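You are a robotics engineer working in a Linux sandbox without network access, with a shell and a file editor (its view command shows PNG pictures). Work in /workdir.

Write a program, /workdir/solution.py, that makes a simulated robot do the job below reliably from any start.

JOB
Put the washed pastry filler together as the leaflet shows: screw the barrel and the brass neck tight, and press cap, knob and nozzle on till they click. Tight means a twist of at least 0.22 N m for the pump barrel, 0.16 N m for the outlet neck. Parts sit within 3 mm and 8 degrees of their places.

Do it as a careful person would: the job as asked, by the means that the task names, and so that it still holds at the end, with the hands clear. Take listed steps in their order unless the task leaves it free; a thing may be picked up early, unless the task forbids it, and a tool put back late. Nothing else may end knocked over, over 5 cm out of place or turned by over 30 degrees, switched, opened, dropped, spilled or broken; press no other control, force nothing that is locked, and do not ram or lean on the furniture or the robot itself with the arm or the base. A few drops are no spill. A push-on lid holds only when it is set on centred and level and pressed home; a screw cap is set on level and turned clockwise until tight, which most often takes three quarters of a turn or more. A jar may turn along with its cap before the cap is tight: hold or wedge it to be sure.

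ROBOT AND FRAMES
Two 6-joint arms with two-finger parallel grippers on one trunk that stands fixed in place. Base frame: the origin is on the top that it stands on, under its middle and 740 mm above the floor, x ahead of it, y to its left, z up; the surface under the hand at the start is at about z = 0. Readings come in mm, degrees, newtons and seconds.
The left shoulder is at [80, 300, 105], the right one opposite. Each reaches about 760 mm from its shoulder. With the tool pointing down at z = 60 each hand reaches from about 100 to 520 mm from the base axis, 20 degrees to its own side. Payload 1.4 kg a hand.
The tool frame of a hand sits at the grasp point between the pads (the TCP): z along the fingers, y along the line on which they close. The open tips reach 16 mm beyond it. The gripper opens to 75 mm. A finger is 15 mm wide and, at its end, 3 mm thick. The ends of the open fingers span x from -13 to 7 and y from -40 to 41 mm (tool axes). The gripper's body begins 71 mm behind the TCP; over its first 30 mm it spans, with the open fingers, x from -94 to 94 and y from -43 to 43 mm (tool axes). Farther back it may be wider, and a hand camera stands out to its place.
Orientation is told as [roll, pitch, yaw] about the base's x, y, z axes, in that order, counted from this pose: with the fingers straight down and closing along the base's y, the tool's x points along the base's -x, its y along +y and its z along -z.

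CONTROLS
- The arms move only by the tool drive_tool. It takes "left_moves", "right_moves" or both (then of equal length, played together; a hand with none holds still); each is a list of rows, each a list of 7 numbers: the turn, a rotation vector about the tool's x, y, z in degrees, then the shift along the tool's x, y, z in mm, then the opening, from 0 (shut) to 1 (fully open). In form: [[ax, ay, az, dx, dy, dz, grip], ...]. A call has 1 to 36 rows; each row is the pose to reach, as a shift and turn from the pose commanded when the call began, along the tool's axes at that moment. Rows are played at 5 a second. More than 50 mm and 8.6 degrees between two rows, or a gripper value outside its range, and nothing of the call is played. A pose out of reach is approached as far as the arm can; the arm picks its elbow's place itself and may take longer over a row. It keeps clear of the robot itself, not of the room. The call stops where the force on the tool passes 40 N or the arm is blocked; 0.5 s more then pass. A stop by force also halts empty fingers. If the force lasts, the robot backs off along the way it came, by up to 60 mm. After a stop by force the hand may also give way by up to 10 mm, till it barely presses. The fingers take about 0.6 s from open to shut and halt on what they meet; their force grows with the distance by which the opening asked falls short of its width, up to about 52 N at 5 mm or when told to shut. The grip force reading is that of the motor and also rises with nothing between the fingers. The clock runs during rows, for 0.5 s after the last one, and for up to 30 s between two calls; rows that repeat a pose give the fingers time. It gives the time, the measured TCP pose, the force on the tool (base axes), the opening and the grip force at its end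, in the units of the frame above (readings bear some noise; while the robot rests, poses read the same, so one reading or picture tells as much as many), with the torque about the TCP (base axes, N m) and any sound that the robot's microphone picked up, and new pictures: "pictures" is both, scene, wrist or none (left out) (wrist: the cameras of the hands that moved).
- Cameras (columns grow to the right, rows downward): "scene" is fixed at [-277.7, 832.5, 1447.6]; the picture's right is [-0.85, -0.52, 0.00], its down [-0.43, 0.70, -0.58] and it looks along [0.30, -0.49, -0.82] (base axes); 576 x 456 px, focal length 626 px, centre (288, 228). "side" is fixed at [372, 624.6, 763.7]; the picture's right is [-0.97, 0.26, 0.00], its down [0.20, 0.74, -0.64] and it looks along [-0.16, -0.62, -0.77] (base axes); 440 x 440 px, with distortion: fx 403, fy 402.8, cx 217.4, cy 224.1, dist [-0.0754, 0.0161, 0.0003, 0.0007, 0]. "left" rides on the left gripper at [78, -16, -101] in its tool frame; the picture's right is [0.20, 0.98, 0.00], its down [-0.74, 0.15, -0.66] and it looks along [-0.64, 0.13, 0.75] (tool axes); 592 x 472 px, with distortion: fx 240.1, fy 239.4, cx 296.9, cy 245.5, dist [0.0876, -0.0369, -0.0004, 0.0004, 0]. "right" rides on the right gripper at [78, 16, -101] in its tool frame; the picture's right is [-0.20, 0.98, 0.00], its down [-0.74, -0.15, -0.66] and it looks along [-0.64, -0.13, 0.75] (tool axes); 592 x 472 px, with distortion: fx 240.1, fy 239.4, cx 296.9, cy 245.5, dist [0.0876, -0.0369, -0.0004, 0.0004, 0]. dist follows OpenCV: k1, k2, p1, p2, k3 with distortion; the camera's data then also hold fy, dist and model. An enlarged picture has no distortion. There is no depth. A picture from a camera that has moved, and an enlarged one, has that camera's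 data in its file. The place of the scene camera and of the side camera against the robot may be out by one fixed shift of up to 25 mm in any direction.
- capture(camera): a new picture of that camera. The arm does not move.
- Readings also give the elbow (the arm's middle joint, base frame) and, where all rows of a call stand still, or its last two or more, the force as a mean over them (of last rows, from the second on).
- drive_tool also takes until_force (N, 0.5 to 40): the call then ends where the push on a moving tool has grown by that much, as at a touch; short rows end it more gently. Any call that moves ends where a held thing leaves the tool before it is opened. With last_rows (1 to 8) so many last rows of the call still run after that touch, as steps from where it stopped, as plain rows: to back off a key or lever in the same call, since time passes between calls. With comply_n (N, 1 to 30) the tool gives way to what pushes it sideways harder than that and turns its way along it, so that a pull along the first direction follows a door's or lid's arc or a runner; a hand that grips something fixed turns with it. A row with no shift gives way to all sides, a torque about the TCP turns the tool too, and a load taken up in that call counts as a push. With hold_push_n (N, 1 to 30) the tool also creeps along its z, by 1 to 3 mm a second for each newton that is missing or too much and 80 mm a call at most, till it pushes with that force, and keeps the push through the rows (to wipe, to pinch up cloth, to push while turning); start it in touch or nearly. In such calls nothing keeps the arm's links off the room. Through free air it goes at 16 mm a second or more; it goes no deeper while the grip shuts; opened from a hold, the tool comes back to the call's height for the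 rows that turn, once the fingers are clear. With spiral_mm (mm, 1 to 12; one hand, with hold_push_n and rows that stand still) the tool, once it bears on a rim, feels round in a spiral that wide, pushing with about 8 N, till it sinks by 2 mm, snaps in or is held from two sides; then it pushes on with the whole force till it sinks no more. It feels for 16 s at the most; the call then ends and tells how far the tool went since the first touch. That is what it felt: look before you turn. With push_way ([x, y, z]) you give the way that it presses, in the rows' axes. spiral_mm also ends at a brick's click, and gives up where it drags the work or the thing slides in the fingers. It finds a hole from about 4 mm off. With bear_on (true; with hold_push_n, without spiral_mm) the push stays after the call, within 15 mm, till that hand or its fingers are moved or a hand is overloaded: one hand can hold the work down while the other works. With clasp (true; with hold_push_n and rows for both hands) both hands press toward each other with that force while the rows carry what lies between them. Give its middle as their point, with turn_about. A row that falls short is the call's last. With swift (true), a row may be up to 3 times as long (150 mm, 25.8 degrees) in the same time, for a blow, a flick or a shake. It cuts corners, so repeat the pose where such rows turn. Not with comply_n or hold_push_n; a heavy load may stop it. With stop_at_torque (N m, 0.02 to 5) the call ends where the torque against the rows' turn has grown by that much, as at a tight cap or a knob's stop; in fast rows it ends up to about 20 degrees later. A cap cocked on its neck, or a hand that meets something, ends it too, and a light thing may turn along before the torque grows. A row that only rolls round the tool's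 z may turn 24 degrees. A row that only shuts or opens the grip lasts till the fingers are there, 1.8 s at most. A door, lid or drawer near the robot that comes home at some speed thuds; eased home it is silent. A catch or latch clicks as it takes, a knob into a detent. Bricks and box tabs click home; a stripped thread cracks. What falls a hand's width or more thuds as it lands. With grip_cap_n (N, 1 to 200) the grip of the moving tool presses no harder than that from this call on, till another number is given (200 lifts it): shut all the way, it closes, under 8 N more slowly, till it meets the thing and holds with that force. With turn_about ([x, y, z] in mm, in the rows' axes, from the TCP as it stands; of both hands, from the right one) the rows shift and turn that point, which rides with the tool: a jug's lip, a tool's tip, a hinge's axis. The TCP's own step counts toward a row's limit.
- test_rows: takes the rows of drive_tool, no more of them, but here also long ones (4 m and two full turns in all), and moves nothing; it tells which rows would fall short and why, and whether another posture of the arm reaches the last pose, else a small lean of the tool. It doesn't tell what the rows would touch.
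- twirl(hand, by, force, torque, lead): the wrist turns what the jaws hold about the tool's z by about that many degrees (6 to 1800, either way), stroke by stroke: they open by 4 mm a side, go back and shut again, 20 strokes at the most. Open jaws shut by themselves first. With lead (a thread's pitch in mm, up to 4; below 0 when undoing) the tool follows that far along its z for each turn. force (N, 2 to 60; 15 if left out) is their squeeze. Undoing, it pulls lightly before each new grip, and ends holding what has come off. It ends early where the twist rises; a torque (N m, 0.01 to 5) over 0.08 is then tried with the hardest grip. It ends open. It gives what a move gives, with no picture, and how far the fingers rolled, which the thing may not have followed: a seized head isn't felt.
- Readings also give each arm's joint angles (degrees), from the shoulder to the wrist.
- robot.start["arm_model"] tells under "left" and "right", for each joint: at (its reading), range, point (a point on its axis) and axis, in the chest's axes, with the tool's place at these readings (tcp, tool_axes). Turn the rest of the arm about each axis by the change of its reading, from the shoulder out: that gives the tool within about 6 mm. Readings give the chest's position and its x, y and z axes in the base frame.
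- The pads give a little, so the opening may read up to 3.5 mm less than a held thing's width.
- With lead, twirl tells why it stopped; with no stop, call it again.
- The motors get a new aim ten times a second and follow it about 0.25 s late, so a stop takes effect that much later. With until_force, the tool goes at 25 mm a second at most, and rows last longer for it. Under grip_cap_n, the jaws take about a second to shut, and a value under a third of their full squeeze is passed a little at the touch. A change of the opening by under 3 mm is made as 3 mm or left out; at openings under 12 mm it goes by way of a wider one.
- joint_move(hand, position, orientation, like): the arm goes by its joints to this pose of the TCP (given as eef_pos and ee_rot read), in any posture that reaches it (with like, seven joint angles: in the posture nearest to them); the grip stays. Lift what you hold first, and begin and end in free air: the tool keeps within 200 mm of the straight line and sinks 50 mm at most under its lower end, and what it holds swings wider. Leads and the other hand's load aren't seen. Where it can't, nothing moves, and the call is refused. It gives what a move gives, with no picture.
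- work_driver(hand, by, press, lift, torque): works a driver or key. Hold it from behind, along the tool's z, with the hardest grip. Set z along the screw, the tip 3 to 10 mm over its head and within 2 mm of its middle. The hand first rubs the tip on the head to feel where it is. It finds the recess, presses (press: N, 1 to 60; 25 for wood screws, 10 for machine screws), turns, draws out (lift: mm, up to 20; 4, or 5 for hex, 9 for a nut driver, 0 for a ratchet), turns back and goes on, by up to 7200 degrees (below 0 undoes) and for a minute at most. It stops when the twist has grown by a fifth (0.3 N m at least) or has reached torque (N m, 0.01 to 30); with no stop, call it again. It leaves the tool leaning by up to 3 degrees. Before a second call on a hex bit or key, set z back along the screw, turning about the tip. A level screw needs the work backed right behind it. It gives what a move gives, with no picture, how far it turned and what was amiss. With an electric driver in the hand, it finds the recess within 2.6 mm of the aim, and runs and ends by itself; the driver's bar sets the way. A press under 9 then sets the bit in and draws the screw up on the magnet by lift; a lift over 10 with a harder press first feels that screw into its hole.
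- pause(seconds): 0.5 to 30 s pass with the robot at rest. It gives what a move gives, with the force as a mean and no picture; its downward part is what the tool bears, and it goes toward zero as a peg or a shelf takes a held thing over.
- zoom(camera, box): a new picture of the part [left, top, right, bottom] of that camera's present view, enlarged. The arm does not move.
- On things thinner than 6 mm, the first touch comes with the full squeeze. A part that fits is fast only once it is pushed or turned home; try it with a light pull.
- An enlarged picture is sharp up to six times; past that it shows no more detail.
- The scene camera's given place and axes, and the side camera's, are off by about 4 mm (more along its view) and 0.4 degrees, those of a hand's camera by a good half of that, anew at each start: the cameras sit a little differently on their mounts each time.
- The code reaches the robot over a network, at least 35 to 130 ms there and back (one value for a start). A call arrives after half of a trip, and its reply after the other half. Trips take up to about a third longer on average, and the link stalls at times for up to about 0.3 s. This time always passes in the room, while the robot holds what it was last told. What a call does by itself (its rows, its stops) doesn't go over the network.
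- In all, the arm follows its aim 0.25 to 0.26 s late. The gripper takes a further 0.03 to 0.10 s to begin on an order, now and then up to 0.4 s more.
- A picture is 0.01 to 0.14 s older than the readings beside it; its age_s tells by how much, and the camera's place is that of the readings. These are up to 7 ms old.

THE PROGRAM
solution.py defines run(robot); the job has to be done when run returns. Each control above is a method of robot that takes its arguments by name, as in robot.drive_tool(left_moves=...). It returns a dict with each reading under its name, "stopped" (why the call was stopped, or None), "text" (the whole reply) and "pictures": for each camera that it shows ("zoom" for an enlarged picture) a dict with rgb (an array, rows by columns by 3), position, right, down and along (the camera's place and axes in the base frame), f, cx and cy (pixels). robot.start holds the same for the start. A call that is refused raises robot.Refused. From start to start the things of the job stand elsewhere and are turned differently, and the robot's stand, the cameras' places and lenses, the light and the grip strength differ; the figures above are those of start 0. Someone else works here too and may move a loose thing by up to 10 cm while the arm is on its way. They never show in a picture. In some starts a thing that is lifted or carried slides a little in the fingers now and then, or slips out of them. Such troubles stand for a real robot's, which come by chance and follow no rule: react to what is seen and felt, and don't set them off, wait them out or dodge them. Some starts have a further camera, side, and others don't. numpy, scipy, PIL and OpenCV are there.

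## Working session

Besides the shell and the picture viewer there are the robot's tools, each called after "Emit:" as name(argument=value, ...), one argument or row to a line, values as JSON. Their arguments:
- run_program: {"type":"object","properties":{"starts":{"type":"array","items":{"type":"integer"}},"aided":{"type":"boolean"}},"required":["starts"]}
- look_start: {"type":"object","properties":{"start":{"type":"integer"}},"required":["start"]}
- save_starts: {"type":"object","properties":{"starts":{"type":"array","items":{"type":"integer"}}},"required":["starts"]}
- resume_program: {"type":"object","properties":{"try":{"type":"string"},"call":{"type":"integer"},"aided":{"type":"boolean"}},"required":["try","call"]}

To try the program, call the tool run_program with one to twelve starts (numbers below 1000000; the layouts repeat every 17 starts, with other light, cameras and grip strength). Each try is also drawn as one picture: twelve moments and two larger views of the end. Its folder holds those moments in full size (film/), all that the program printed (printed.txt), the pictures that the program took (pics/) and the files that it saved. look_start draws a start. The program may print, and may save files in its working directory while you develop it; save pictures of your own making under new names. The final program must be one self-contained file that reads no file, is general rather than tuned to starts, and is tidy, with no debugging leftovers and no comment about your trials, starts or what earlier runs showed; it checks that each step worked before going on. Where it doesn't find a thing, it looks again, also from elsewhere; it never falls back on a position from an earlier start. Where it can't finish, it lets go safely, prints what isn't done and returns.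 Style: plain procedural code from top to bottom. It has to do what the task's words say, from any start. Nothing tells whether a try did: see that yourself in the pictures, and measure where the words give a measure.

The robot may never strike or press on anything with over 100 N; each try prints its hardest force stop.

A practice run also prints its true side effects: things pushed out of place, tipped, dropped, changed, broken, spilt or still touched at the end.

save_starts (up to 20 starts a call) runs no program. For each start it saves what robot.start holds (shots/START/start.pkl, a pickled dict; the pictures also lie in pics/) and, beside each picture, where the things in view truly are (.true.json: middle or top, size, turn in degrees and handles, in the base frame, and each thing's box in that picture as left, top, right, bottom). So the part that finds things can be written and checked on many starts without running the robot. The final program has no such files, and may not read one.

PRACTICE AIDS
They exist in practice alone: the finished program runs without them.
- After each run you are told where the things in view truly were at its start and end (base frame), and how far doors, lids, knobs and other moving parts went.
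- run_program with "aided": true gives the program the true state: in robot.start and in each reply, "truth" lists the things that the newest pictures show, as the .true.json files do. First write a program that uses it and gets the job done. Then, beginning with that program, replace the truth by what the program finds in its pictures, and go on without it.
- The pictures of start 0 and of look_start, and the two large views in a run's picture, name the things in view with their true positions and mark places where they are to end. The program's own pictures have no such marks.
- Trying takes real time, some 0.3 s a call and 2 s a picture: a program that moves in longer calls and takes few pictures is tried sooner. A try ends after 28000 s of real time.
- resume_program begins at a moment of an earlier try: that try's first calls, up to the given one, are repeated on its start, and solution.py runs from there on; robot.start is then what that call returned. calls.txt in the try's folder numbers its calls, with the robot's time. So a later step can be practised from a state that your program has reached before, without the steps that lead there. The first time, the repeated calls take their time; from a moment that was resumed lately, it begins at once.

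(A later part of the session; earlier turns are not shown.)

```bash
cd /workdir; cat src/d_see.py
```

```text
# ---------------------------------------------------------------- seeing

def finger_pair(sections):
    """Both fingers' shapes between two sections: how far along the tool, how far back it reaches, and how thick."""
    corners = [(x, y, z) for z, back, thick in sections for x in (back, 7) for y in (0, thick)]
    return [shape(solids=[np.multiply(corners, (1, side, 1))]) for side in (1, -1)]


FINGERS = finger_pair([(16, -4.4, 2.8), (-12, -29, 7.4)])
ROOTS = finger_pair([(-12, -29, 7.4), (-50, -73, 24), (-60, -98, 24)])
PALM = shape(solids=[[(x, y, z) for x in (-100, 14) for y in (-64, 64) for z in (-54, -140)]])
# The middle and the spread of log(red / green) and log(blue / green), and the range of the brightness.
COLOURS = {
    'grey': ((0, -0.02), (0.18, 0.27), (-20, 200)),
    'steel': ((0, -0.02), (0.18, 0.27), (-20, 200)),
    'white': ((0.02, -0.06), (0.15, 0.22), (33, 200)),
    'black': ((0.02, -0.04), (0.18, 0.24), (-20, 54)),
    'dark': ((0.15, -0.15), (0.5, 0.5), (-20, 60)),
    'blue': ((-0.38, 0.34), (0.22, 0.22), (-20, 200)),
    'red': ((1.15, -0.2), (0.55, 0.5), (-20, 200)),
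    'green': ((-0.7, -0.65), (0.65, 0.55), (-20, 200)),
    'yellow': ((0.3, -1.6), (0.35, 0.95), (-20, 200)),
}
BOARD_BLUE = (-0.34, 0.31)


def picture(w, arm, box=None):
    """A picture from the arm's camera: the whole view, or a box of it enlarged. The boards give the colour cast."""
    if box is None:
        shot = w.robot.capture(camera=arm.name)['pictures'][arm.name]
    else:
        shot = w.robot.zoom(camera=arm.name, box=[int(side) for side in box])['pictures']['zoom']
    keep_state(w, arm, shot)  #DEV
    rgb = cv2.GaussianBlur(shot['rgb'].astype(np.float32) / 255, (0, 0), 0.7)
    levels = np.log(rgb + 0.02)
    chroma = levels[..., ::2] - levels[..., 1:2]
    off_blue = chroma[::4, ::4].reshape(-1, 2) - BOARD_BLUE
    board = length(off_blue) < 0.25
    if board.mean() > 0.03:
        arm.cast = np.median(off_blue[board], 0).astype(np.float32)
    return Bag(arm=arm, q=arm.q, gap=arm.gap, lens=lens_of(shot), pose=camera_pose(w, arm), colour=None,
               rgb8=(rgb * 255).round().astype(np.uint8),  #DEV
               lab=cv2.cvtColor(rgb, cv2.COLOR_RGB2Lab), chroma=(chroma - arm.cast).astype(np.float16))


def project(lens, points):
    """The pixels of points in the camera's frame, and which of them are in the picture."""
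    slopes = points[..., :2] / np.maximum(points[..., 2:], 1)
    square = np.minimum((slopes ** 2).sum(-1, keepdims=True), 2.6)
    pixels = lens.centre + lens.focal * slopes * (1 + square * (lens.bend[0] + square * lens.bend[1]))
    return pixels, (points[..., 2] > 20) & (pixels > 3).all(-1) & (pixels < lens.size - 3).all(-1)


def sample(image, pixels):
    """The values of an image between its pixels."""
    spots = (pixels - 0.5).astype(np.float32).reshape(-1, 2)
    rows = np.resize(spots, (len(spots) // 1000 + 1, 1000, 2))
    out = cv2.remap(image, rows, None, cv2.INTER_LINEAR, borderMode=cv2.BORDER_REPLICATE)
    return out.reshape(-1, *image.shape[2:])[:len(spots)].reshape(pixels.shape[:-1] + image.shape[2:])


def tint(pic, colour):
    """How well each pixel has the colour, from 0 to 1."""
    if pic.colour != colour:
        middle, spread, (dark, bright) = map(np.float32, COLOURS[colour])
        off = np.minimum(length((np.maximum(pic.chroma, -1.6) - middle) / spread), 3)
        light = pic.lab[..., 0]
        pic.colour = colour
        pic.tint = np.clip((light - dark) / 12, 0, 1) * np.clip((bright - light) / 12, 0, 1) / (1 + off ** 12)
    return pic.tint


def hand_shapes(tool, gap):
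    sides = [tool @ shift(0, side * gap / 2, 0) for side in (1, -1)]
    return [*zip(FINGERS, sides), *zip(ROOTS, sides), (PALM, tool)]


def own_hand(w, pic):
    """The shapes of the hand that took a picture, and their poses in the camera's frame."""
    return hand_shapes(inverse(mount_pose(w, pic.arm)), pic.gap)


def blockers_of(w, pic, thing=None):
    """What may hide a thing in a picture: shapes and their poses in the camera's frame."""
    out, back, other = own_hand(w, pic), inverse(pic.pose), other_arm(w, pic.arm)
    if pic.q is pic.arm.q:
        out += hand_shapes(back @ tool_pose(w, other), other.gap)
    return out + [(known.body, back @ place_of(w, known)) for known in placed(w) if known is not thing]


def hidden(blockers, points):
    """Which points, in the camera's frame, are hidden by the blockers."""
    hit = np.zeros(len(points), bool)
    for body, T in blockers:
        middle = carry(T, body.middle)
        in_line = length(np.cross(unit(points), middle)) < body.size
        near = ~hit & in_line & (length(points) > length(middle) - body.size)
        if near.any():
            back = inverse(T)
            hit[near] = hidden_by(body, carry(back, points[near]), back[:3, 3])
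    return hit


def shows(pic, blockers, points):
    """Which points of the world a picture shows."""
    local = carry(inverse(pic.pose), points)
    return project(pic.lens, local)[1] & ~hidden(blockers, local)


def visible_edges(pic, body, T, blockers):
    """The edge points of a shape in a picture, and how a small step of the shape moves them outward."""
    eye = inverse(T)[:3, 3]
    scale = pic.lens.focal[0] / length(eye - body.middle)
    step = max(4 / scale, min(body.size / 25, 5))
    points, tangents, outward, contour = edges_of(body, eye, step)
    pixels, ok = project(pic.lens, carry(T, points))
    ok[ok] = ~hidden(blockers, carry(T, points[ok] + 0.5 * outward[ok]))
    points, pixels = points[ok], pixels[ok]
    slopes = np.stack([project(pic.lens, carry(T, points + 0.01 * axis))[0] - pixels for axis in np.eye(3)], -1) * 100
    normals = unit(np.einsum('nij,nj->ni', slopes, tangents[ok]))[:, ::-1] * [-1, 1]
    pull = np.einsum('ni,nij->nj', normals, slopes)
    sign = np.where((pull * outward[ok]).sum(1) < 0, -1, 1)[:, None]
    return Bag(pixels=pixels, normals=normals * sign, slope=np.c_[pull, np.cross(points, pull) * np.pi / 180] * sign,
               contour=contour[ok],  #DEV
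               weight=np.where(contour[ok], 1, 0.4), scale=scale, share=min(1, ok.sum() / min(len(ok), 500 / step)))


def edge_marks(pic, edges, reach, colour):
    """The offsets and strengths of the clearest edges along each normal that have the colour on their inner side."""
    offsets = np.arange(-reach - 3, reach + 4.0)
    spots = edges.pixels[:, None] + offsets[:, None] * edges.normals[:, None]
    aside = 1.5 * edges.normals[:, None, ::-1] * [-1, 1]
    values = (sample(pic.lab, spots - aside) + sample(pic.lab, spots) + sample(pic.lab, spots + aside)) / 3
    change = length(values[:, 3:-1] - values[:, 1:-3])
    before, here, after = change[:, :-2], change[:, 1:-1], change[:, 2:]
    faint = 9 if colour in ('blue', 'steel') else 25
    strength = np.where((here >= before) & (here > after), here * here / (here * here + faint), 0)
    inside = sample(tint(pic, colour), spots[:, :-6] + 0.5 * edges.normals[:, None])
    strength *= np.maximum(0.25 + 0.75 * inside, 0.7 * (colour == 'steel'))
    places = offsets[3:-3] + 0.5 * (before - after) / np.minimum(before - 2 * here + after, -1e-6)
    best = np.argsort(-strength, axis=1)[:, :3 + reach // 10]
    return np.take_along_axis(places, best, 1), np.take_along_axis(strength, best, 1)


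def fit(pic, body, colour, T, doubt, blockers, start=None):
    """Lays the edges of a shape that is expected at T, with the covariance doubt, on those of the picture.

    Returns the step from T, the information that the picture gives on it, and how well the edges match."""
    step = np.zeros(6) if start is None else unscrew(inverse(T) @ start)
    firmness, rng = np.linalg.inv(doubt), np.random.default_rng(0)
    for stage in (0, 1, 2) if start is None else (1, 2):
        edges = visible_edges(pic, body, T @ screw(step), blockers)
        if len(edges.pixels) < 12:
            return Bag(step=step, match=0, share=0, surprise=0)
        J, fine = edges.slope, max(0.6, body.blur * edges.scale)
        spread = np.percentile(np.sqrt(((J @ doubt) * J).sum(1)), 85) if stage == 0 else 2.5 * fine / stage
        places, strength = edge_marks(pic, edges, int(np.clip(2.8 * spread + 2 * fine, 4, 70)), colour)
        moves = np.zeros((1, 6))
        if spread > 3 * fine:
            moves = np.r_[moves, rng.multivariate_normal(np.zeros(6), doubt, int(min(60, 4 * spread / fine)))]
        for blur in np.geomspace(max(fine, 0.45 * spread), fine, 12 if len(moves) > 1 else 5):
            likely = strength * np.exp(-0.5 * ((places - (moves @ J.T)[..., None]) / blur) ** 2)
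            share = likely / (likely.sum(-1, keepdims=True) + 0.25) * edges.weight[:, None] / (6 * blur * blur)
            information = (J.T * share.sum(-1)[:, None]) @ J
            pull = (share * places).sum(-1) @ J - firmness @ step
            moves = np.linalg.solve(information + firmness, pull[..., None])[..., 0]
        misses = (places - (moves @ J.T)[..., None]) / (1.5 * fine)
        match = (strength * np.exp(-0.5 * misses ** 2)).max(-1) @ edges.weight
        best = np.argmax(match - (((moves + step) @ firmness) * (moves + step)).sum(1))
        step = step + moves[best]
        if len(moves) == 1 and np.abs(J @ moves[0]).max() < 2 * fine:
            break
    return Bag(step=step, information=information[best], match=match[best] / edges.weight.sum(), share=edges.share,
               surprise=step @ firmness @ step)


def tool_slopes(w, arm, camera=False):
    """How the tool or the camera moves, in the world, with each unknown of its arm."""
    foot = foot_pose(w, arm)
    frames = chain(arm.q + joint_errors(w, arm, arm.q))
    joints = np.array([sign * adjoint(foot @ frame)[:, 3 + axis] for frame, (axis, sign) in zip(frames, JOINT_AXES)]).T
    mount = camera * adjoint(camera_pose(w, arm))
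    return np.c_[joints, adjoint(foot), mount, joints * weight_torques(arm.q), joints, joints]


def expect(w, pic, thing, alone):
    """The pose of a thing in the camera's frame, how it hangs on the unknowns, and its covariance."""
    slopes = np.zeros((6, len(w.x)))
    slopes[:, thing.slots] = np.eye(6)
    T = place_of(w, thing)
    if not alone:
        pic.pose = camera_pose(w, pic.arm)
        slopes[:, pic.arm.slots] -= adjoint(inverse(T)) @ tool_slopes(w, pic.arm, camera=True)
        if thing.holder:
            slopes[:, thing.holder.slots] += adjoint(inverse(T)) @ tool_slopes(w, thing.holder)
        if thing.fitted:
            slopes[:, w.base.slots] += adjoint(inverse(thing.T))
    noise = about_middle(thing.body, [1.2 if alone else 0.2] * 3 + [12 / thing.body.size] * 3)
    return inverse(pic.pose) @ T, slopes, slopes @ w.P @ slopes.T + noise


def learn(w, slopes, doubt, found):
    """The Kalman update of the arms' unknowns and the things' poses from one fit."""
    link = w.P @ slopes.T
    w.x += link @ np.linalg.solve(doubt, found.step)
    w.P -= link @ np.linalg.solve(np.eye(6) + found.information @ doubt, found.information) @ link.T
    w.P = (w.P + w.P.T) / 2
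    for thing in w.things.values():
        if thing.T is not None:
            thing.T = thing.T @ screw(w.x[thing.slots])
        w.x[thing.slots] = 0


def follow(w, pic, thing, least=0.36, alone=False, start=None):
    """Fits a thing in a picture and, if it matches, learns from it: about the thing alone, or about the arms too."""
    T, slopes, doubt = expect(w, pic, thing, alone)
    found = fit(pic, thing.body, thing.colour, T, doubt, blockers_of(w, pic, thing), start)
    found.in_view = found.share > 0.35
    found.good = found.in_view and found.match > least and found.surprise < 40
    if found.good:
        learn(w, slopes, doubt, found)
        pic.pose = pic.pose if alone else camera_pose(w, pic.arm)
    return found


def seen(w, pic, thing, least=0.27):
    """Says whether a picture shows a part about where it is believed to be, and learns from it if so."""
    found = follow(w, pic, thing, least)  #DEV
    log('  see', thing.name, (found.match, found.share, found.surprise, found.step), pic.marks, true_error(w, thing))  #DEV
    snap(w, pic, thing.name)  #DEV
    return found.good  #DEV
    return follow(w, pic, thing, least).good


def follow_fingers(w, pic):
    """Learns how the camera sits on the hand from the fingers in its picture."""
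    for side in (0, 1):
        hand = own_hand(w, pic)
        body, T = hand.pop(side)
        slopes = np.zeros((6, len(w.x)))
        slopes[:, pic.arm.slots[MOUNT]] = -adjoint(inverse(T))
        doubt = slopes @ w.P @ slopes.T + about_middle(body, [0.2] * 3 + [0.5] * 3)
        found = fit(pic, body, 'dark', T, doubt, hand)
        if found.match > 0.4:
            learn(w, slopes, doubt, found)


# ---------------------------------------------------------------- finding things in pictures

# A standing barrel mirrors the ground, so that only its upper part shows the colour of steel.
BARREL_TOP = turned([(0, 45), (20.1, 45), (20.1, 75), (0, 75)])
# The heights at which patches of a thing's colour are looked for, where that is not just over the ground.
LEVELS = {'barrel': (25, 81), 'hopper': (40, 90), 'ball': (12, 27)}


def colour_map(w, pic, thing, points, unknown=0.3):
    """How well the picture shows the thing's colour at these points of the world."""
    local = carry(inverse(pic.pose), points.reshape(-1, 3))
    pixels, ok = project(pic.lens, local)
    values = np.full(len(local), unknown, np.float32)
    values[ok] = sample(tint(pic, thing.colour), pixels[ok])
    ok &= values > 0.3
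    backdrops = [SHAPES[name] for name in (BOARDS if thing.colour in ('grey', 'steel', 'white') else GROUNDS)]
    others = [(body, T) for body, T in blockers_of(w, pic, thing) if all(body is not back for back in backdrops)]
    # The colour tells nothing where a known thing lies on the same ray, before or behind the point.
    values[np.nonzero(ok)[0][hidden(others, 3 * local[ok])]] = unknown
    return values.reshape(points.shape[:-1])


def stencil(pic, body, T, points):
    """Weights over a grid of points: the mean inside the shape's silhouette less the mean round it."""
    if body is SHAPES['barrel'] and abs(T[2, 2]) > 0.9:
        body, T = BARREL_TOP, T if T[2, 2] > 0 else upside_down(body, T)
    back = inverse(T)
    eye = carry(back, pic.pose[:3, 3])
    inside = hidden_by(body, 2 * carry(back, points.reshape(-1, 3)) - eye, eye)
    inside = inside.reshape(points.shape[:-1]).astype(np.float32)
    round_it = cv2.dilate(inside, np.ones((5, 5))) - inside
    return inside / max(inside.sum(), 1) - round_it / max(round_it.sum(), 1)


def coarseness(pic, point):
    height = max(pic.pose[2, 3] - point[2], 1)
    return length(pic.pose[:3, 3] - point) ** 2 / pic.lens.focal[0] / height


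def best_views(w, pics, point, count):
    """The pictures that show a point largest, with no finger in front of it."""
    pics = sorted(pics, key=lambda pic: coarseness(pic, point))
    return list(islice((pic for pic in pics if shows(pic, own_hand(w, pic), [point])[0]), count))


def seeds(w, thing, pics, spots, radius):
    """Patches near the spots, of the thing's colour and about its size, on which the pictures agree; clearest first."""
    body, spots, out = thing.body, np.array(spots)[:, :2], []
    cell = max(3.5, body.size / 12)
    blur = max(min(body.high[0], 0.4 * body.size) * 0.6, 4.5) / cell
    centre, half = (spots.min(0) + spots.max(0)) / 2, np.ptp(spots, axis=0).max() / 2 + radius + body.size
    for level in LEVELS.get(thing.kind, [20]):
        points = grid_round(centre, level, cell, int(half / cell))
        maps = np.array([colour_map(w, pic, thing, points, np.nan) for pic in pics])
        values = np.nansum(maps, 0) / (np.isfinite(maps).sum(0) + 0.6)
        blob = cv2.GaussianBlur(values, (0, 0), blur) - cv2.GaussianBlur(values, (0, 0), 3 * blur)
        peaks = (blob > 0.08) & (blob == cv2.dilate(blob, np.ones((int(5 * blur) | 1,) * 2)))
        points = points[peaks]
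        free = np.abs(points[:, None, :2] - spots).max(2).min(1) <= radius + 0.3 * body.size
        for other in placed(w):
            if other.name not in GROUNDS:
                margin = 30 if other.name == 'stand' and not thing.tried else 3
                free &= distance_to(other.body, carry(inverse(place_of(w, other)), points)) > margin
        for place in thing.not_at:
            free &= length(points[:, :2] - place[:2]) > 25
        out += zip(blob[peaks][free], points[free])
    return [at for _, at in sorted(out, key=lambda seed: -seed[0])]


def guesses(w, thing, pics, spots, radius):
    """Resting poses whose silhouettes cover patches of the thing's colour, with their scores, best first."""
    body, cell, out = thing.body, thing.body.size / 9, []
    yaws = range(0, 360, 15 if body.size > 55 else 30)
    rests = [turn(2, yaw) @ turn(1, tilt) for tilt in LOOKS[thing.kind][1]
             for yaw in (yaws if tilt % 180 or body.solids else [0])]
    most = min(30, 6 + 150 // len(rests) + 12 * (thing.kind == 'barrel'))
    for at in seeds(w, thing, pics, spots, radius)[:most]:
        window = grid_round(at, at[2], cell, 22)
        views = [(pic, colour_map(w, pic, thing, window)) for pic in best_views(w, pics, at, 3)]
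        for rot in rests if views else ():
            T = at_rest(w, body, at, rot)
            scores = sum(cv2.matchTemplate(values, stencil(pic, body, T, window[8:-8, 8:-8]), cv2.TM_CCORR)
                         for pic, values in views)
            best = np.unravel_index(scores.argmax(), scores.shape)
            out.append((scores[best] / (len(views) + 0.2), at_rest(w, body, at[:2] + (np.array(best) - 8) * cell, rot)))
    return sorted(out, key=lambda guess: -guess[0])


def propped(w, body, T):
    """The pose of a shape that leans on the edge which it covers at T, in a list; an empty one if there is no edge."""
    middle = carry(T, body.middle)
    feet = carry(T, body.skin[::3]) - middle
    ground = np.array([ground_at(w, middle + foot) for foot in feet])
    if not np.ptp(ground):
        return []
    x_slope, y_slope, level = np.linalg.lstsq(np.c_[feet[:, :2], np.ones(len(feet))], ground, rcond=None)[0]
    lean = screw([0, 0, 2, *np.degrees(np.arctan([1.3 * y_slope, -1.3 * x_slope])), 0])
    return [pose(at=middle + (level - ground_at(w, middle)) * UP) @ lean @ pose(at=-middle) @ T]


def ribs(pics, barrel):
    """How much more ribbed the upper half of a barrel at this pose looks than its lower half."""
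    total = 0
    for pic in pics:
        T = inverse(pic.pose) @ barrel
        eye = inverse(T)[:3, 3]
        a, z = np.meshgrid(np.arctan2(eye[1], eye[0]) + np.radians(np.arange(-50, 51, 2)), np.r_[20:33:2, 43:56:2])
        pixels, ok = project(pic.lens, carry(T, np.stack([20 * np.cos(a), 20 * np.sin(a), z], -1).reshape(-1, 3)))
        light = sample(pic.lab, pixels)[:, 0].reshape(a.shape)
        rough = np.median(np.abs(2 * light[:, 3:-3] - light[:, :-6] - light[:, 6:]), 1)
        total += ok.all() * np.log((np.median(rough[7:]) + 0.5) / (np.median(rough[:7]) + 0.5))
    return total


def along_wall(w, barrel, pics, spots, radius):
    """Poses near the spots in which the barrel may lie along the wall. It is as grey as that, so its ribs must tell."""
    marks = []
    for x in range(-700, 700, 6):
        at = carry(w.base.T, [x, WALL - 20, 20])
        if np.abs(np.array(spots) - at)[:, :2].max(1).min() < radius:
            T = pose(w.base.T[:3, :3], at) @ turn(1, 90) @ pose(at=-barrel.body.middle)
            views = [pic for pic in best_views(w, pics, at, 9) if shows(pic, blockers_of(w, pic, barrel), [at])[0]]
            marks.append((ribs(views[:3], T), T))
    marks.sort(key=lambda pair: pair[0])
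    return [T for mark, T in marks[:2] + marks[-2:] if abs(mark) > 0.5]


def agreement(w, thing, pics):
    """Fits the thing in the pictures. Says how well edges and colour agree there, from 0 to about 1."""
    body, total, shares = thing.body, 0, 0
    trust = 1 if thing.name == 'leaflet' else 0.75 if thing.colour == 'steel' else 0.5
    for pic in pics:
        found = follow(w, pic, thing, 0.25, alone=True)
        if found.in_view:
            at = middle_of(w, thing)
            window = grid_round(at, at[2], body.size / 9, 14)
            cover = (colour_map(w, pic, thing, window) * stencil(pic, body, thing.T, window)).sum()
            if thing.kind == 'barrel':
                cover = np.clip(abs(ribs([pic], thing.T)) - 0.4, cover, 1)
            mark = (trust * found.match + (1 - trust) * cover) * (1 if found.surprise < 40 else 0.5)
            total, shares = total + found.share * mark, shares + found.share
    return total / (shares + 0.15)


def best_of(w, thing, poses, pics, spread, least):
    """Fits the thing from each pose and believes the best. Returns how well it was seen, or 0 and forgets it."""
    best, best_score = None, least
    for T in poses:
        views = pics if thing.name in FIXTURES else best_views(w, pics, carry(T, thing.body.middle), 4)
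        put(w, thing, T, spread)
        agreement(w, thing, views)
        put(w, thing, thing.T, np.divide(spread, 3))
        score = agreement(w, thing, views)
        if score > best_score and all(length(middle_of(w, thing) - place) > 25 for place in thing.not_at):
            best, best_score = thing.T, score
    put(w, thing, best, np.divide(spread, 2.5))
    return 0 if best is None else best_score


def find(w, thing, pics, spots, radius, least=0.35):
    """Looks in the pictures for a thing round some spots of the table. Returns how well it was seen, or 0."""
    put(w, thing, None)
    body, poses = thing.body, []
    for score, T in guesses(w, thing, pics, spots, radius):
        near = [other for other in poses if length(carry(T, body.middle) - carry(other, body.middle)) < body.size / 2]
        new_turn = all(angle_between(T[:3, :3].T, other[:3, :3].T).max() >= 20 for other in near)
        new_tilt = all(abs(T[2, 2] - other[2, 2]) > 0.1 for other in near)
        if score > 0.15 and len(poses) < 12 and new_turn and (len(near) < 5 or new_tilt):
            poses.append(T)
    if thing is w.base:
        # Its long edges match wherever it is laid along them, and either way round.
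        poses += [T @ shift(x, 0, 0) @ turn(2, yaw) for T in poses[:1] for x in range(-70, 71, 35) for yaw in (0, 180)]
    if thing.name in FIXTURES:
        return best_of(w, thing, poses, pics, [10, 10, 8, 3, 3, 6], least)
    if thing.kind == 'barrel':
        board = w.things['pump board']
        if len(spots) > 1 and board.T is not None:
            poses.append(board.T @ shift(*BARREL_HOLDER, 12.5))
        poses += along_wall(w, thing, pics, spots, radius)
    if thing.kind != 'ball':
        poses += [leaning for T in poses[:3] for leaning in propped(w, body, T)]
    return best_of(w, thing, poses, pics, [4, 4, 5, 11, 11, 25], least)
```

```bash
cd /workdir; cat src/b_shapes.py; cat src/h_plan.py | head -80
```

```text
# ---------------------------------------------------------------- shapes

def lathe_of(outline, at):
    """A body of revolution from its closed outline of radius and height, with a map of the distance from that."""
    corners = np.array(outline, float)
    sides = np.roll(corners, -1, 0) - corners
    low = np.array([0, corners[:, 1].min() - 30])
    grid = np.stack(np.mgrid[:2 * corners[:, 0].max() + 61, :2 * np.ptp(corners[:, 1]) + 121], -1) / 2 + low
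    along = np.clip(((grid[:, :, None] - corners) * sides).sum(-1) / (sides * sides).sum(-1), 0, 1)
    field = length(grid[:, :, None] - corners - along[..., None] * sides).min(-1)
    cells = np.int32(np.round(2 * (corners - low)))[:, ::-1].copy()
    inside = cv2.fillPoly(np.zeros(field.shape, np.uint8), [cells], 1)
    return Bag(corners=corners, sides=sides, normals=unit(sides[:, ::-1] * [1, -1]), at=np.array([*at, 0.0]),
               low=low, field=np.where(inside, -field, field))


def solid_of(corners):
    """A convex body: the planes of its faces, and its edges with the normals on both sides."""
    corners = np.array(corners, float)
    hull = ConvexHull(corners)
    normals = hull.equations[:, :3]
    edges = [[*corners[np.intersect1d(face, hull.simplices[j])], normals[i], normals[j]]
             for i, face in enumerate(hull.simplices) for j in hull.neighbors[i]
             if j > i and normals[i] @ normals[j] < 0.9995]
    return Bag(corners=corners, planes=np.unique(hull.equations.round(5), axis=0), edges=np.array(edges))


def shape(lathes=(), solids=(), holes=(), blur=0.2):
    """A shape of bodies of revolution (outline, (x, y)) and convex bodies, with holes (x, y, z of the rim, radius).

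    Blur tells how closely its outline shows in a picture."""
    lathes, solids = [lathe_of(*lathe) for lathe in lathes], [solid_of(solid) for solid in solids]
    cloud = [lathe.at + (r * np.cos(a), r * np.sin(a), z)
             for lathe in lathes for r, z in lathe.corners for a in np.arange(12) * np.pi / 6]
    cloud = np.array(cloud + [corner for solid in solids for corner in solid.corners])
    low, high = cloud.min(0), cloud.max(0)
    middle = (low + high) / 2
    return Bag(lathes=lathes, solids=solids, holes=holes, blur=blur, low=low, high=high, middle=middle,
               size=length(cloud - middle).max(), cloud=cloud, skin=cloud[ConvexHull(cloud).vertices])


def turned(outline, **more):
    return shape([(outline, (0, 0))], **more)


def block(x, y, low, high, corner=0.0):
    """The corners of a block that spans x and y to either side, rounded by the radius corner."""
    arc = np.radians([0, 30, 60, 90] if corner else [0])
    return [(i * (x - corner + corner * np.cos(a)), j * (y - corner + corner * np.sin(a)), z)
            for i in (-1, 1) for j in (-1, 1) for a in arc for z in (low, high)]


def holder(x, y, inner, outer, top):
    return [(inner, 12), (outer, 12), (outer, top), (inner, top)], (x, y)


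def pedestal(x, y, radius):
    return np.add(block(radius, radius, 12, 20, radius - 0.1), (x, y, 0))


# Where the three holes lie along the filler's base.
IN, PUMP, OUT = -78, 12, 84
# The room that is kept for the leaflet and the wall: how far their middle and face are behind the base.
LEAFLET, WALL = 255, 406
BARREL_HOLDER = (-50, 70)
SHAPES = {
    'base': shape(solids=[block(121.7, 59.7, 2.3, 13.7), block(110, 30, 14, 50)],
                  holes=[(IN, 0, 50, 12.5), (PUMP, 0, 50, 20.5), (OUT, 0, 50, 12.5)]),
    'hopper board': shape(
        [holder(-35, -85, 12.6, 15.6, 17), holder(-45, -15, 35, 38, 15), holder(35, 70, 12.5, 18.2, 23)],
        [block(99.6, 124.6, 2.4, 11.7, 12), pedestal(20, -85, 6), pedestal(70, -85, 6), pedestal(60, -25, 16)]),
    'pump board': shape(
        [holder(*BARREL_HOLDER, 20.8, 24, 19), holder(30, 70, 15, 18.2, 19), holder(-60, -10, 12.6, 15.8, 19),
         holder(5, -10, 0, 7, 21), holder(-65, -85, 0, 4, 21), holder(-5, -85, 0, 18.5, 16),
         holder(60, -80, 0, 10, 15)],
        [block(104.6, 119.6, 2.4, 11.7, 12)]),
    'leaflet': shape(solids=[[(x, y, z) for x in (-211, 211) for y, z in ((-94.5, 2), (96, 2), (52, 265))]]),
    'stand': shape(
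        [([(0, 0), (56, 0), (56, 50), (42, 50), (42, 500), (0, 500)], (0, 0)),
         holder(60, 300, 0, 46, 85), holder(60, -300, 0, 46, 85)],
        [np.add(block(40, 107, 0, 12), (60, y, 0)) for y in (-300, 300)]),
    'ball': turned([(7.2 * np.sin(a), 8 - 7.2 * np.cos(a)) for a in np.linspace(0, np.pi, 13)], blur=0.7),
    'cage': turned([(9, 0), (12, 0), (12, 16), (9, 16)], solids=[block(6.5, 2, 16, 46)]),
    'gasket': turned([(11.4, 0), (19.5, 0), (19.5, 5), (11.4, 5)]),
    'barrel': turned([(15, 0), (19.1, 0), (20.1, 1), (20.1, 74), (19.1, 75), (16.2, 75), (15, 73.8)]),
    'neck': turned([(4.7, 0), (11.8, 0), (11.8, 11), (16, 11), (16, 33), (8, 33), (8, 44), (6.9, 45), (4.7, 45)]),
    'piston': turned([(0, 0), (14.4, 0), (14.4, 12.5), (4.95, 12.5), (4.95, 112.8), (3.4, 114.4), (0, 114.4)]),
    'cap': turned([(20.3, 0), (24.5, 0), (24.5, 16), (5.6, 16), (5.6, 10), (20.3, 10)]),
    'knob': turned([(5.2, 0), (11, 0), (16, 6), (16, 20), (11, 25), (0, 25), (0, 14), (5.2, 14)]),
    'nozzle': turned([(8.1, 0), (11.5, 0), (11.5, 20), (4.1, 55), (2, 55), (4, 13), (8.1, 13)]),
    'collar': turned([(12, 0), (27, 0), (27, 13), (24, 13), (24, 4), (12, 4)]),
    'hopper': turned([(9, 0), (11.2, 0), (11.2, 11), (19, 11), (19, 18), (37.9, 44), (37.9, 88), (34.6, 88),
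                      (34.6, 44), (9, 18)]),
    'cover': turned([(0, 0), (33.5, 0), (33.5, 5.8), (40.7, 5.8), (40.7, 10), (9, 10), (9, 29.5), (0, 29.5)]),
}
# For each kind of thing, in the order in which they are looked for: its colour and the tilts at which it can rest.
LOOKS = {
    'base': ('grey', [0]),
    'hopper board': ('blue', [0]),
    'pump board': ('blue', [0]),
    'leaflet': ('grey', [0]),
    'stand': ('grey', [0]),
    'collar': ('yellow', [0, 25, 155, 180]),
    'gasket': ('red', [0]),
    'knob': ('red', [0, 54, 90, 126, 180]),
    'cage': ('green', [0, 98]),
    'neck': ('yellow', [0, 90]),
    'cover': ('grey', [0, 148]),
    'hopper': ('steel', [0, 52, 90, 180]),
    'cap': ('black', [0, 18, 180]),
    'barrel': ('steel', [0, 90]),
    'nozzle': ('white', [0, 101]),
    'piston': ('grey', [0, 93]),
    'ball': ('grey', [0]),
}
NAMES = [*LOOKS, 'ball 2']
BOARDS = ('hopper board', 'pump board')
GROUNDS = ('base', *BOARDS)
FIXTURES = (*GROUNDS, 'leaflet', 'stand')


def beyond_faces(solid, points):
    """How far each point lies outside the plane of each face."""
    return points @ solid.planes[:, :3].T + solid.planes[:, 3]


def distance_to(body, points):
    """The distance of points from a shape, in its frame; below 0 inside."""
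    out = np.full(len(points), 99.0)
    for lathe in body.lathes:
        radius = np.hypot(points[:, 0] - lathe.at[0], points[:, 1] - lathe.at[1])
        cell = 2 * np.c_[radius, points[:, 2] - lathe.low[1]]
        known = np.clip(cell + 0.5, 0, np.array(lathe.field.shape) - 1).astype(int)
        out = np.minimum(out, lathe.field[known[:, 0], known[:, 1]] + np.maximum(length(cell - known) - 1, 0) / 2)
    for solid in body.solids:
        out = np.minimum(out, beyond_faces(solid, points).max(1))
    return out


def meets_lathe(lathe, starts, rays, far):
    """Which rays meet a body of revolution before they have gone so far. Each side of its outline is a cone."""
    (r0, z0), (dr, dz) = lathe.corners.T, lathe.sides.T
    dz = np.where(np.abs(dz) < 1e-3, 1e-3, dz)
    A, B, C = [(u[:, :2] * v[:, :2]).sum(1)[:, None] for u, v in ((rays, rays), (starts, rays), (starts, starts))]
    a, b = dz * r0 + dr * (starts[:, 2:] - z0), dr * rays[:, 2:]
    square, linear, constant = dz * dz * A - b * b, dz * dz * B - a * b, dz * dz * C - a * a
    root = np.sqrt(linear * linear - square * constant)
    hit = np.zeros(len(starts), bool)
    for t in ((root - linear) / square, (-root - linear) / square):
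        r, z = np.sqrt(A * t * t + 2 * B * t + C) - r0, starts[:, 2:] + t * rays[:, 2:] - z0
        along = (r * dr + z * dz) / (dr * dr + dz * dz)
        on_side = (along >= 0) & (along <= 1) & (np.abs(r - along * dr) + np.abs(z - along * dz) < 0.05)
        hit |= (on_side & (t > 0.05) & (t < far)).any(1)
    return hit


def hidden_by(body, points, eye):
    """Which points the shape hides from the eye, all in its frame."""
    far = length(eye - points)[:, None]
    rays = (eye - points) / far
    hit = np.zeros(len(points), bool)
    with np.errstate(all='ignore'):
        for lathe in body.lathes:
            level = lathe.corners[:, 1].mean()
            near = length(np.cross(lathe.at + UP * level - points, rays)) < length(lathe.corners - [0, level]).max()
            hit[near] |= meets_lathe(lathe, points[near] - lathe.at, rays[near], far[near])
        for solid in body.solids:
            slope = rays @ solid.planes[:, :3].T
            t = -beyond_faces(solid, points) / slope
            enters, leaves = np.where(slope < 0, t, 0).max(1), np.where(slope >= 0, t, np.inf).min(1)
            hit |= np.maximum(enters, 0.05) < np.minimum(leaves, far[:, 0])
        for x, y, z, r in body.holes:
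            mouth = points + rays * ((z - points[:, 2]) / rays[:, 2])[:, None]
            hit &= (length(mouth[:, :2] - (x, y)) > r) | (length(points[:, :2] - (x, y)) > r + 1) | (points[:, 2] > z)
    return hit


def ring_points(centre, radius, step):
    """Points on a level circle, their tangents and their outward directions."""
    a = np.linspace(0, 2 * np.pi, max(16, int(2 * np.pi * radius / step)), endpoint=False)
    outward = np.c_[np.cos(a), np.sin(a), 0 * a]
    return centre + radius * outward, outward[:, [1, 0, 2]] * [-1, 1, 1], outward


def line_edge(a, b, outward, contour, step):
    count = max(1, round(length(b - a) / step))
    ones, along = np.ones((count, 1)), (np.arange(count)[:, None] + 0.5) / count
    return a + along * (b - a), ones * unit(b - a), ones * outward, np.full(count, contour)


def lathe_edges(lathe, eye, step):
    """The rims and the flanks of a body of revolution that are turned to the eye."""
    out, centred = [], not lathe.at.any()
    x, y, height = eye - lathe.at
    for i, (r, z) in enumerate(lathe.corners):
        before, after = lathe.normals[i - 1], lathe.normals[i]
        if r > 0.1:
            points, tangents, outward = ring_points(lathe.at + z * UP, r, step)
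            n0, n1 = before[0] * outward + before[1] * UP, after[0] * outward + after[1] * UP
            faces0, faces1 = ((eye - points) * n0).sum(1) > 0, ((eye - points) * n1).sum(1) > 0
            ok = (faces0 != faces1) | (faces0 & (before @ after < 0.85))
            out.append((points[ok], tangents[ok], (n0 + n1)[ok], (faces0 != faces1)[ok] & centred))
        if after[0] > 0.05:
            grazing = (after[0] * r - after[1] * (height - z)) / (after[0] * np.hypot(x, y) + 1e-9)
            for sign in (-1, 1) if abs(grazing) < 1 else ():
                a = np.arctan2(y, x) + sign * np.arccos(grazing)
                outward = np.array([np.cos(a), np.sin(a), 0])
                start = lathe.at + r * outward + z * UP
                end = start + lathe.sides[i, 0] * outward + lathe.sides[i, 1] * UP
                out.append(line_edge(start, end, after[0] * outward + after[1] * UP, centred, step))
    return out


def edges_of(body, eye, step):
    """Points on the edges that the eye sees, their tangents and outward directions, and which lie on a contour."""
    out = [edge for lathe in body.lathes for edge in lathe_edges(lathe, eye, step)]
    for solid in body.solids:
        for a, b, n0, n1 in solid.edges:
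            faces0, faces1 = (eye - a) @ n0 > 0, (eye - a) @ n1 > 0
            if faces0 != faces1 or (faces0 and n0 @ n1 < 0.8):
                out.append(line_edge(a, b, n0 + n1, faces0 != faces1, step))
    for x, y, z, r in body.holes:
        points, tangents, outward = ring_points(np.array([x, y, z]), r, step)
        out.append((points, tangents, UP - outward, np.ones(len(points), bool)))
    points, tangents, outward, contour = [np.concatenate(column) for column in zip(*out)]
    outward = unit(outward)
    ok = ~hidden_by(body, points + 0.2 * outward, eye)
    return points[ok], tangents[ok], outward[ok], contour[ok]


def upside_down(body, T):
    return T @ pose(at=body.middle) @ turn(1, 180) @ pose(at=-body.middle)


# ---------------------------------------------------------------- the leaflet's steps

# The part, what takes it and where along the base; the heights of its lower end as it meets that, is let go
# and is home; how far the hand may lean, how hard it squeezes, and what makes the part fast.
STEP_FIELDS = ('name', 'on', 'x', 'entry', 'release', 'home', 'lean', 'squeeze', 'finish')
STEPS = [Bag(**dict(zip(STEP_FIELDS, row))) for row in (
    ('ball', 'base', IN, 53, 53, 19, 35, 15, 'set'),
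    ('ball 2', 'base', OUT, 53, 53, 19, 35, 15, 'set'),
    ('cage', 'base', IN, 50, 32, 21, 60, 200, 'set'),
    ('gasket', 'base', PUMP, 50, 51, 34, 25, 5, 'sweep'),
    ('barrel', 'base', PUMP, 50, 45, 38.5, 60, 200, 'screw'),
    ('neck', 'base', OUT, 50, 45, 39.5, 60, 200, 'screw'),
    ('piston', 'barrel', PUMP, 113.5, 40, 39, 60, 200, 'set'),
    ('cap', 'piston', PUMP, 144, 104, 104, 50, 200, 'press'),
    ('knob', 'piston', PUMP, 153.5, 141.5, 141.5, 60, 200, 'press'),
    ('nozzle', 'neck', OUT, 84.5, 73, 72.5, 60, 200, 'press'),
    ('collar', 'nozzle', OUT, 127.5, 74.5, 72.5, 50, 20, 'set'),
    ('hopper', 'base', IN, 50, 40, 39, 45, 200, 'set'),
    ('cover', 'hopper', IN, 127, 121.5, 121, 50, 200, 'set'))]


def seat_pose(w, step, height):
    """The pose of a step's part with its lower end at this height over the table, in line with what takes it."""
    at = carry(w.base.T, [step.x, 0, height])
    if step.on != 'base':
        under = w.things[step.on]
        T = place_of(w, under)
        at = T[:3, 3] + T[:3, 2] * min(height - T[2, 3], under.body.high[2])
    return pose(w.base.T[:3, :3], [at[0], at[1], height])


def off_seat(w, thing, step):
    """How far the lower end of a part is from the axis of its seat."""
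    return length((place_of(w, thing) - seat_pose(w, step, 0))[:2, 3])


def hovers(step):
    """The heights at which a part stops over its seat to be lined up. The hopper passes over the cage's stem first."""
    return step.entry + np.array((37, 21, 4) if step.name == 'hopper' else (20, 4))


# ---------------------------------------------------------------- choosing grips

# The widths of the cage's flat stem.
STEM_FACES, STEM_EDGES = 4, 13
# Where the fingers may pinch each kind: heights along its axis, the width there, the stretch that has
# this width, how far the pinch lies off the axis, and whether the part can be fitted in that grip.
PINCHES = {
    'ball': [([8], 16, (8, 8), 0, True)],
    'cage': [([38, 32, 26], STEM_EDGES, (20, 46), 0, True), ([9], 24, (0, 16), 0, False)],
    'gasket': [([2.6, 3.3, 4], 39, (0, 5), 0, True)],
    'barrel': [([62, 50], 40, (0, 75), 0, True), ([35, 15], 40, (0, 75), 0, False)],
    'neck': [([23], 32, (11, 33), 0, True), ([40], 16, (33, 45), 0, False), ([4], 24, (0, 11), 0, False)],
    'piston': [([92, 86], 10, (14, 113), 0, True), ([65, 35], 10, (14, 113), 0, False), ([7], 29, (0, 14), 0, False)],
    'cap': [([8], 49, (0, 16), 0, True)],
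    'knob': [([13], 32, (6, 20), 0, True)],
    'nozzle': [([12, 16], 23, (0, 20), 0, True)],
    'collar': [([7], 54, (0, 13), 0, True)],
    'hopper': [([77], 3.3, (44, 88), side * 36.2, True) for side in (1, -1)],
    'cover': [([21], 18, (10, 29), 0, True)],
}
# The kinds that may also be pinched from end to end, and the tilts at which those lie that are thicker at one end.
ENDWISE = ('cage', 'neck', 'knob', 'nozzle')
LYING = {'cage': 98, 'piston': 95, 'nozzle': 101}
# What is tried: leans of the hand from a part's axis, spins about that, how much wider than the part the fingers
# open, and how far a part may lean as it is set down.
LEANS = np.array([0, 10, 20, 30, 37, 44, 51, 58, 66, 90, 114, 122, 129, 136, 143, 150, 165])
SPINS, FINE_SPINS = np.arange(0, 360, 15), np.arange(0, 360, 3)
SPARES = (17, 7)
SLANTS = (0, -12, 12)
# The corners of the hand that may come lowest.
HAND_CORNERS = [(x, y, z) for x, z in ((7, 16), (-98, -50), (98, -95)) for y in (-3, 3)]


def pad_places(kind, final):
    """How far beyond the tool's point a pinch may lie, each with what it costs to hold so near the fingertips."""
    if kind == 'gasket':
        return {14: 0}
    if kind == 'cage' and final:
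        return {3: 0, 7: 0, 11: 0, 13.5: 0, 15.5: 0}
```

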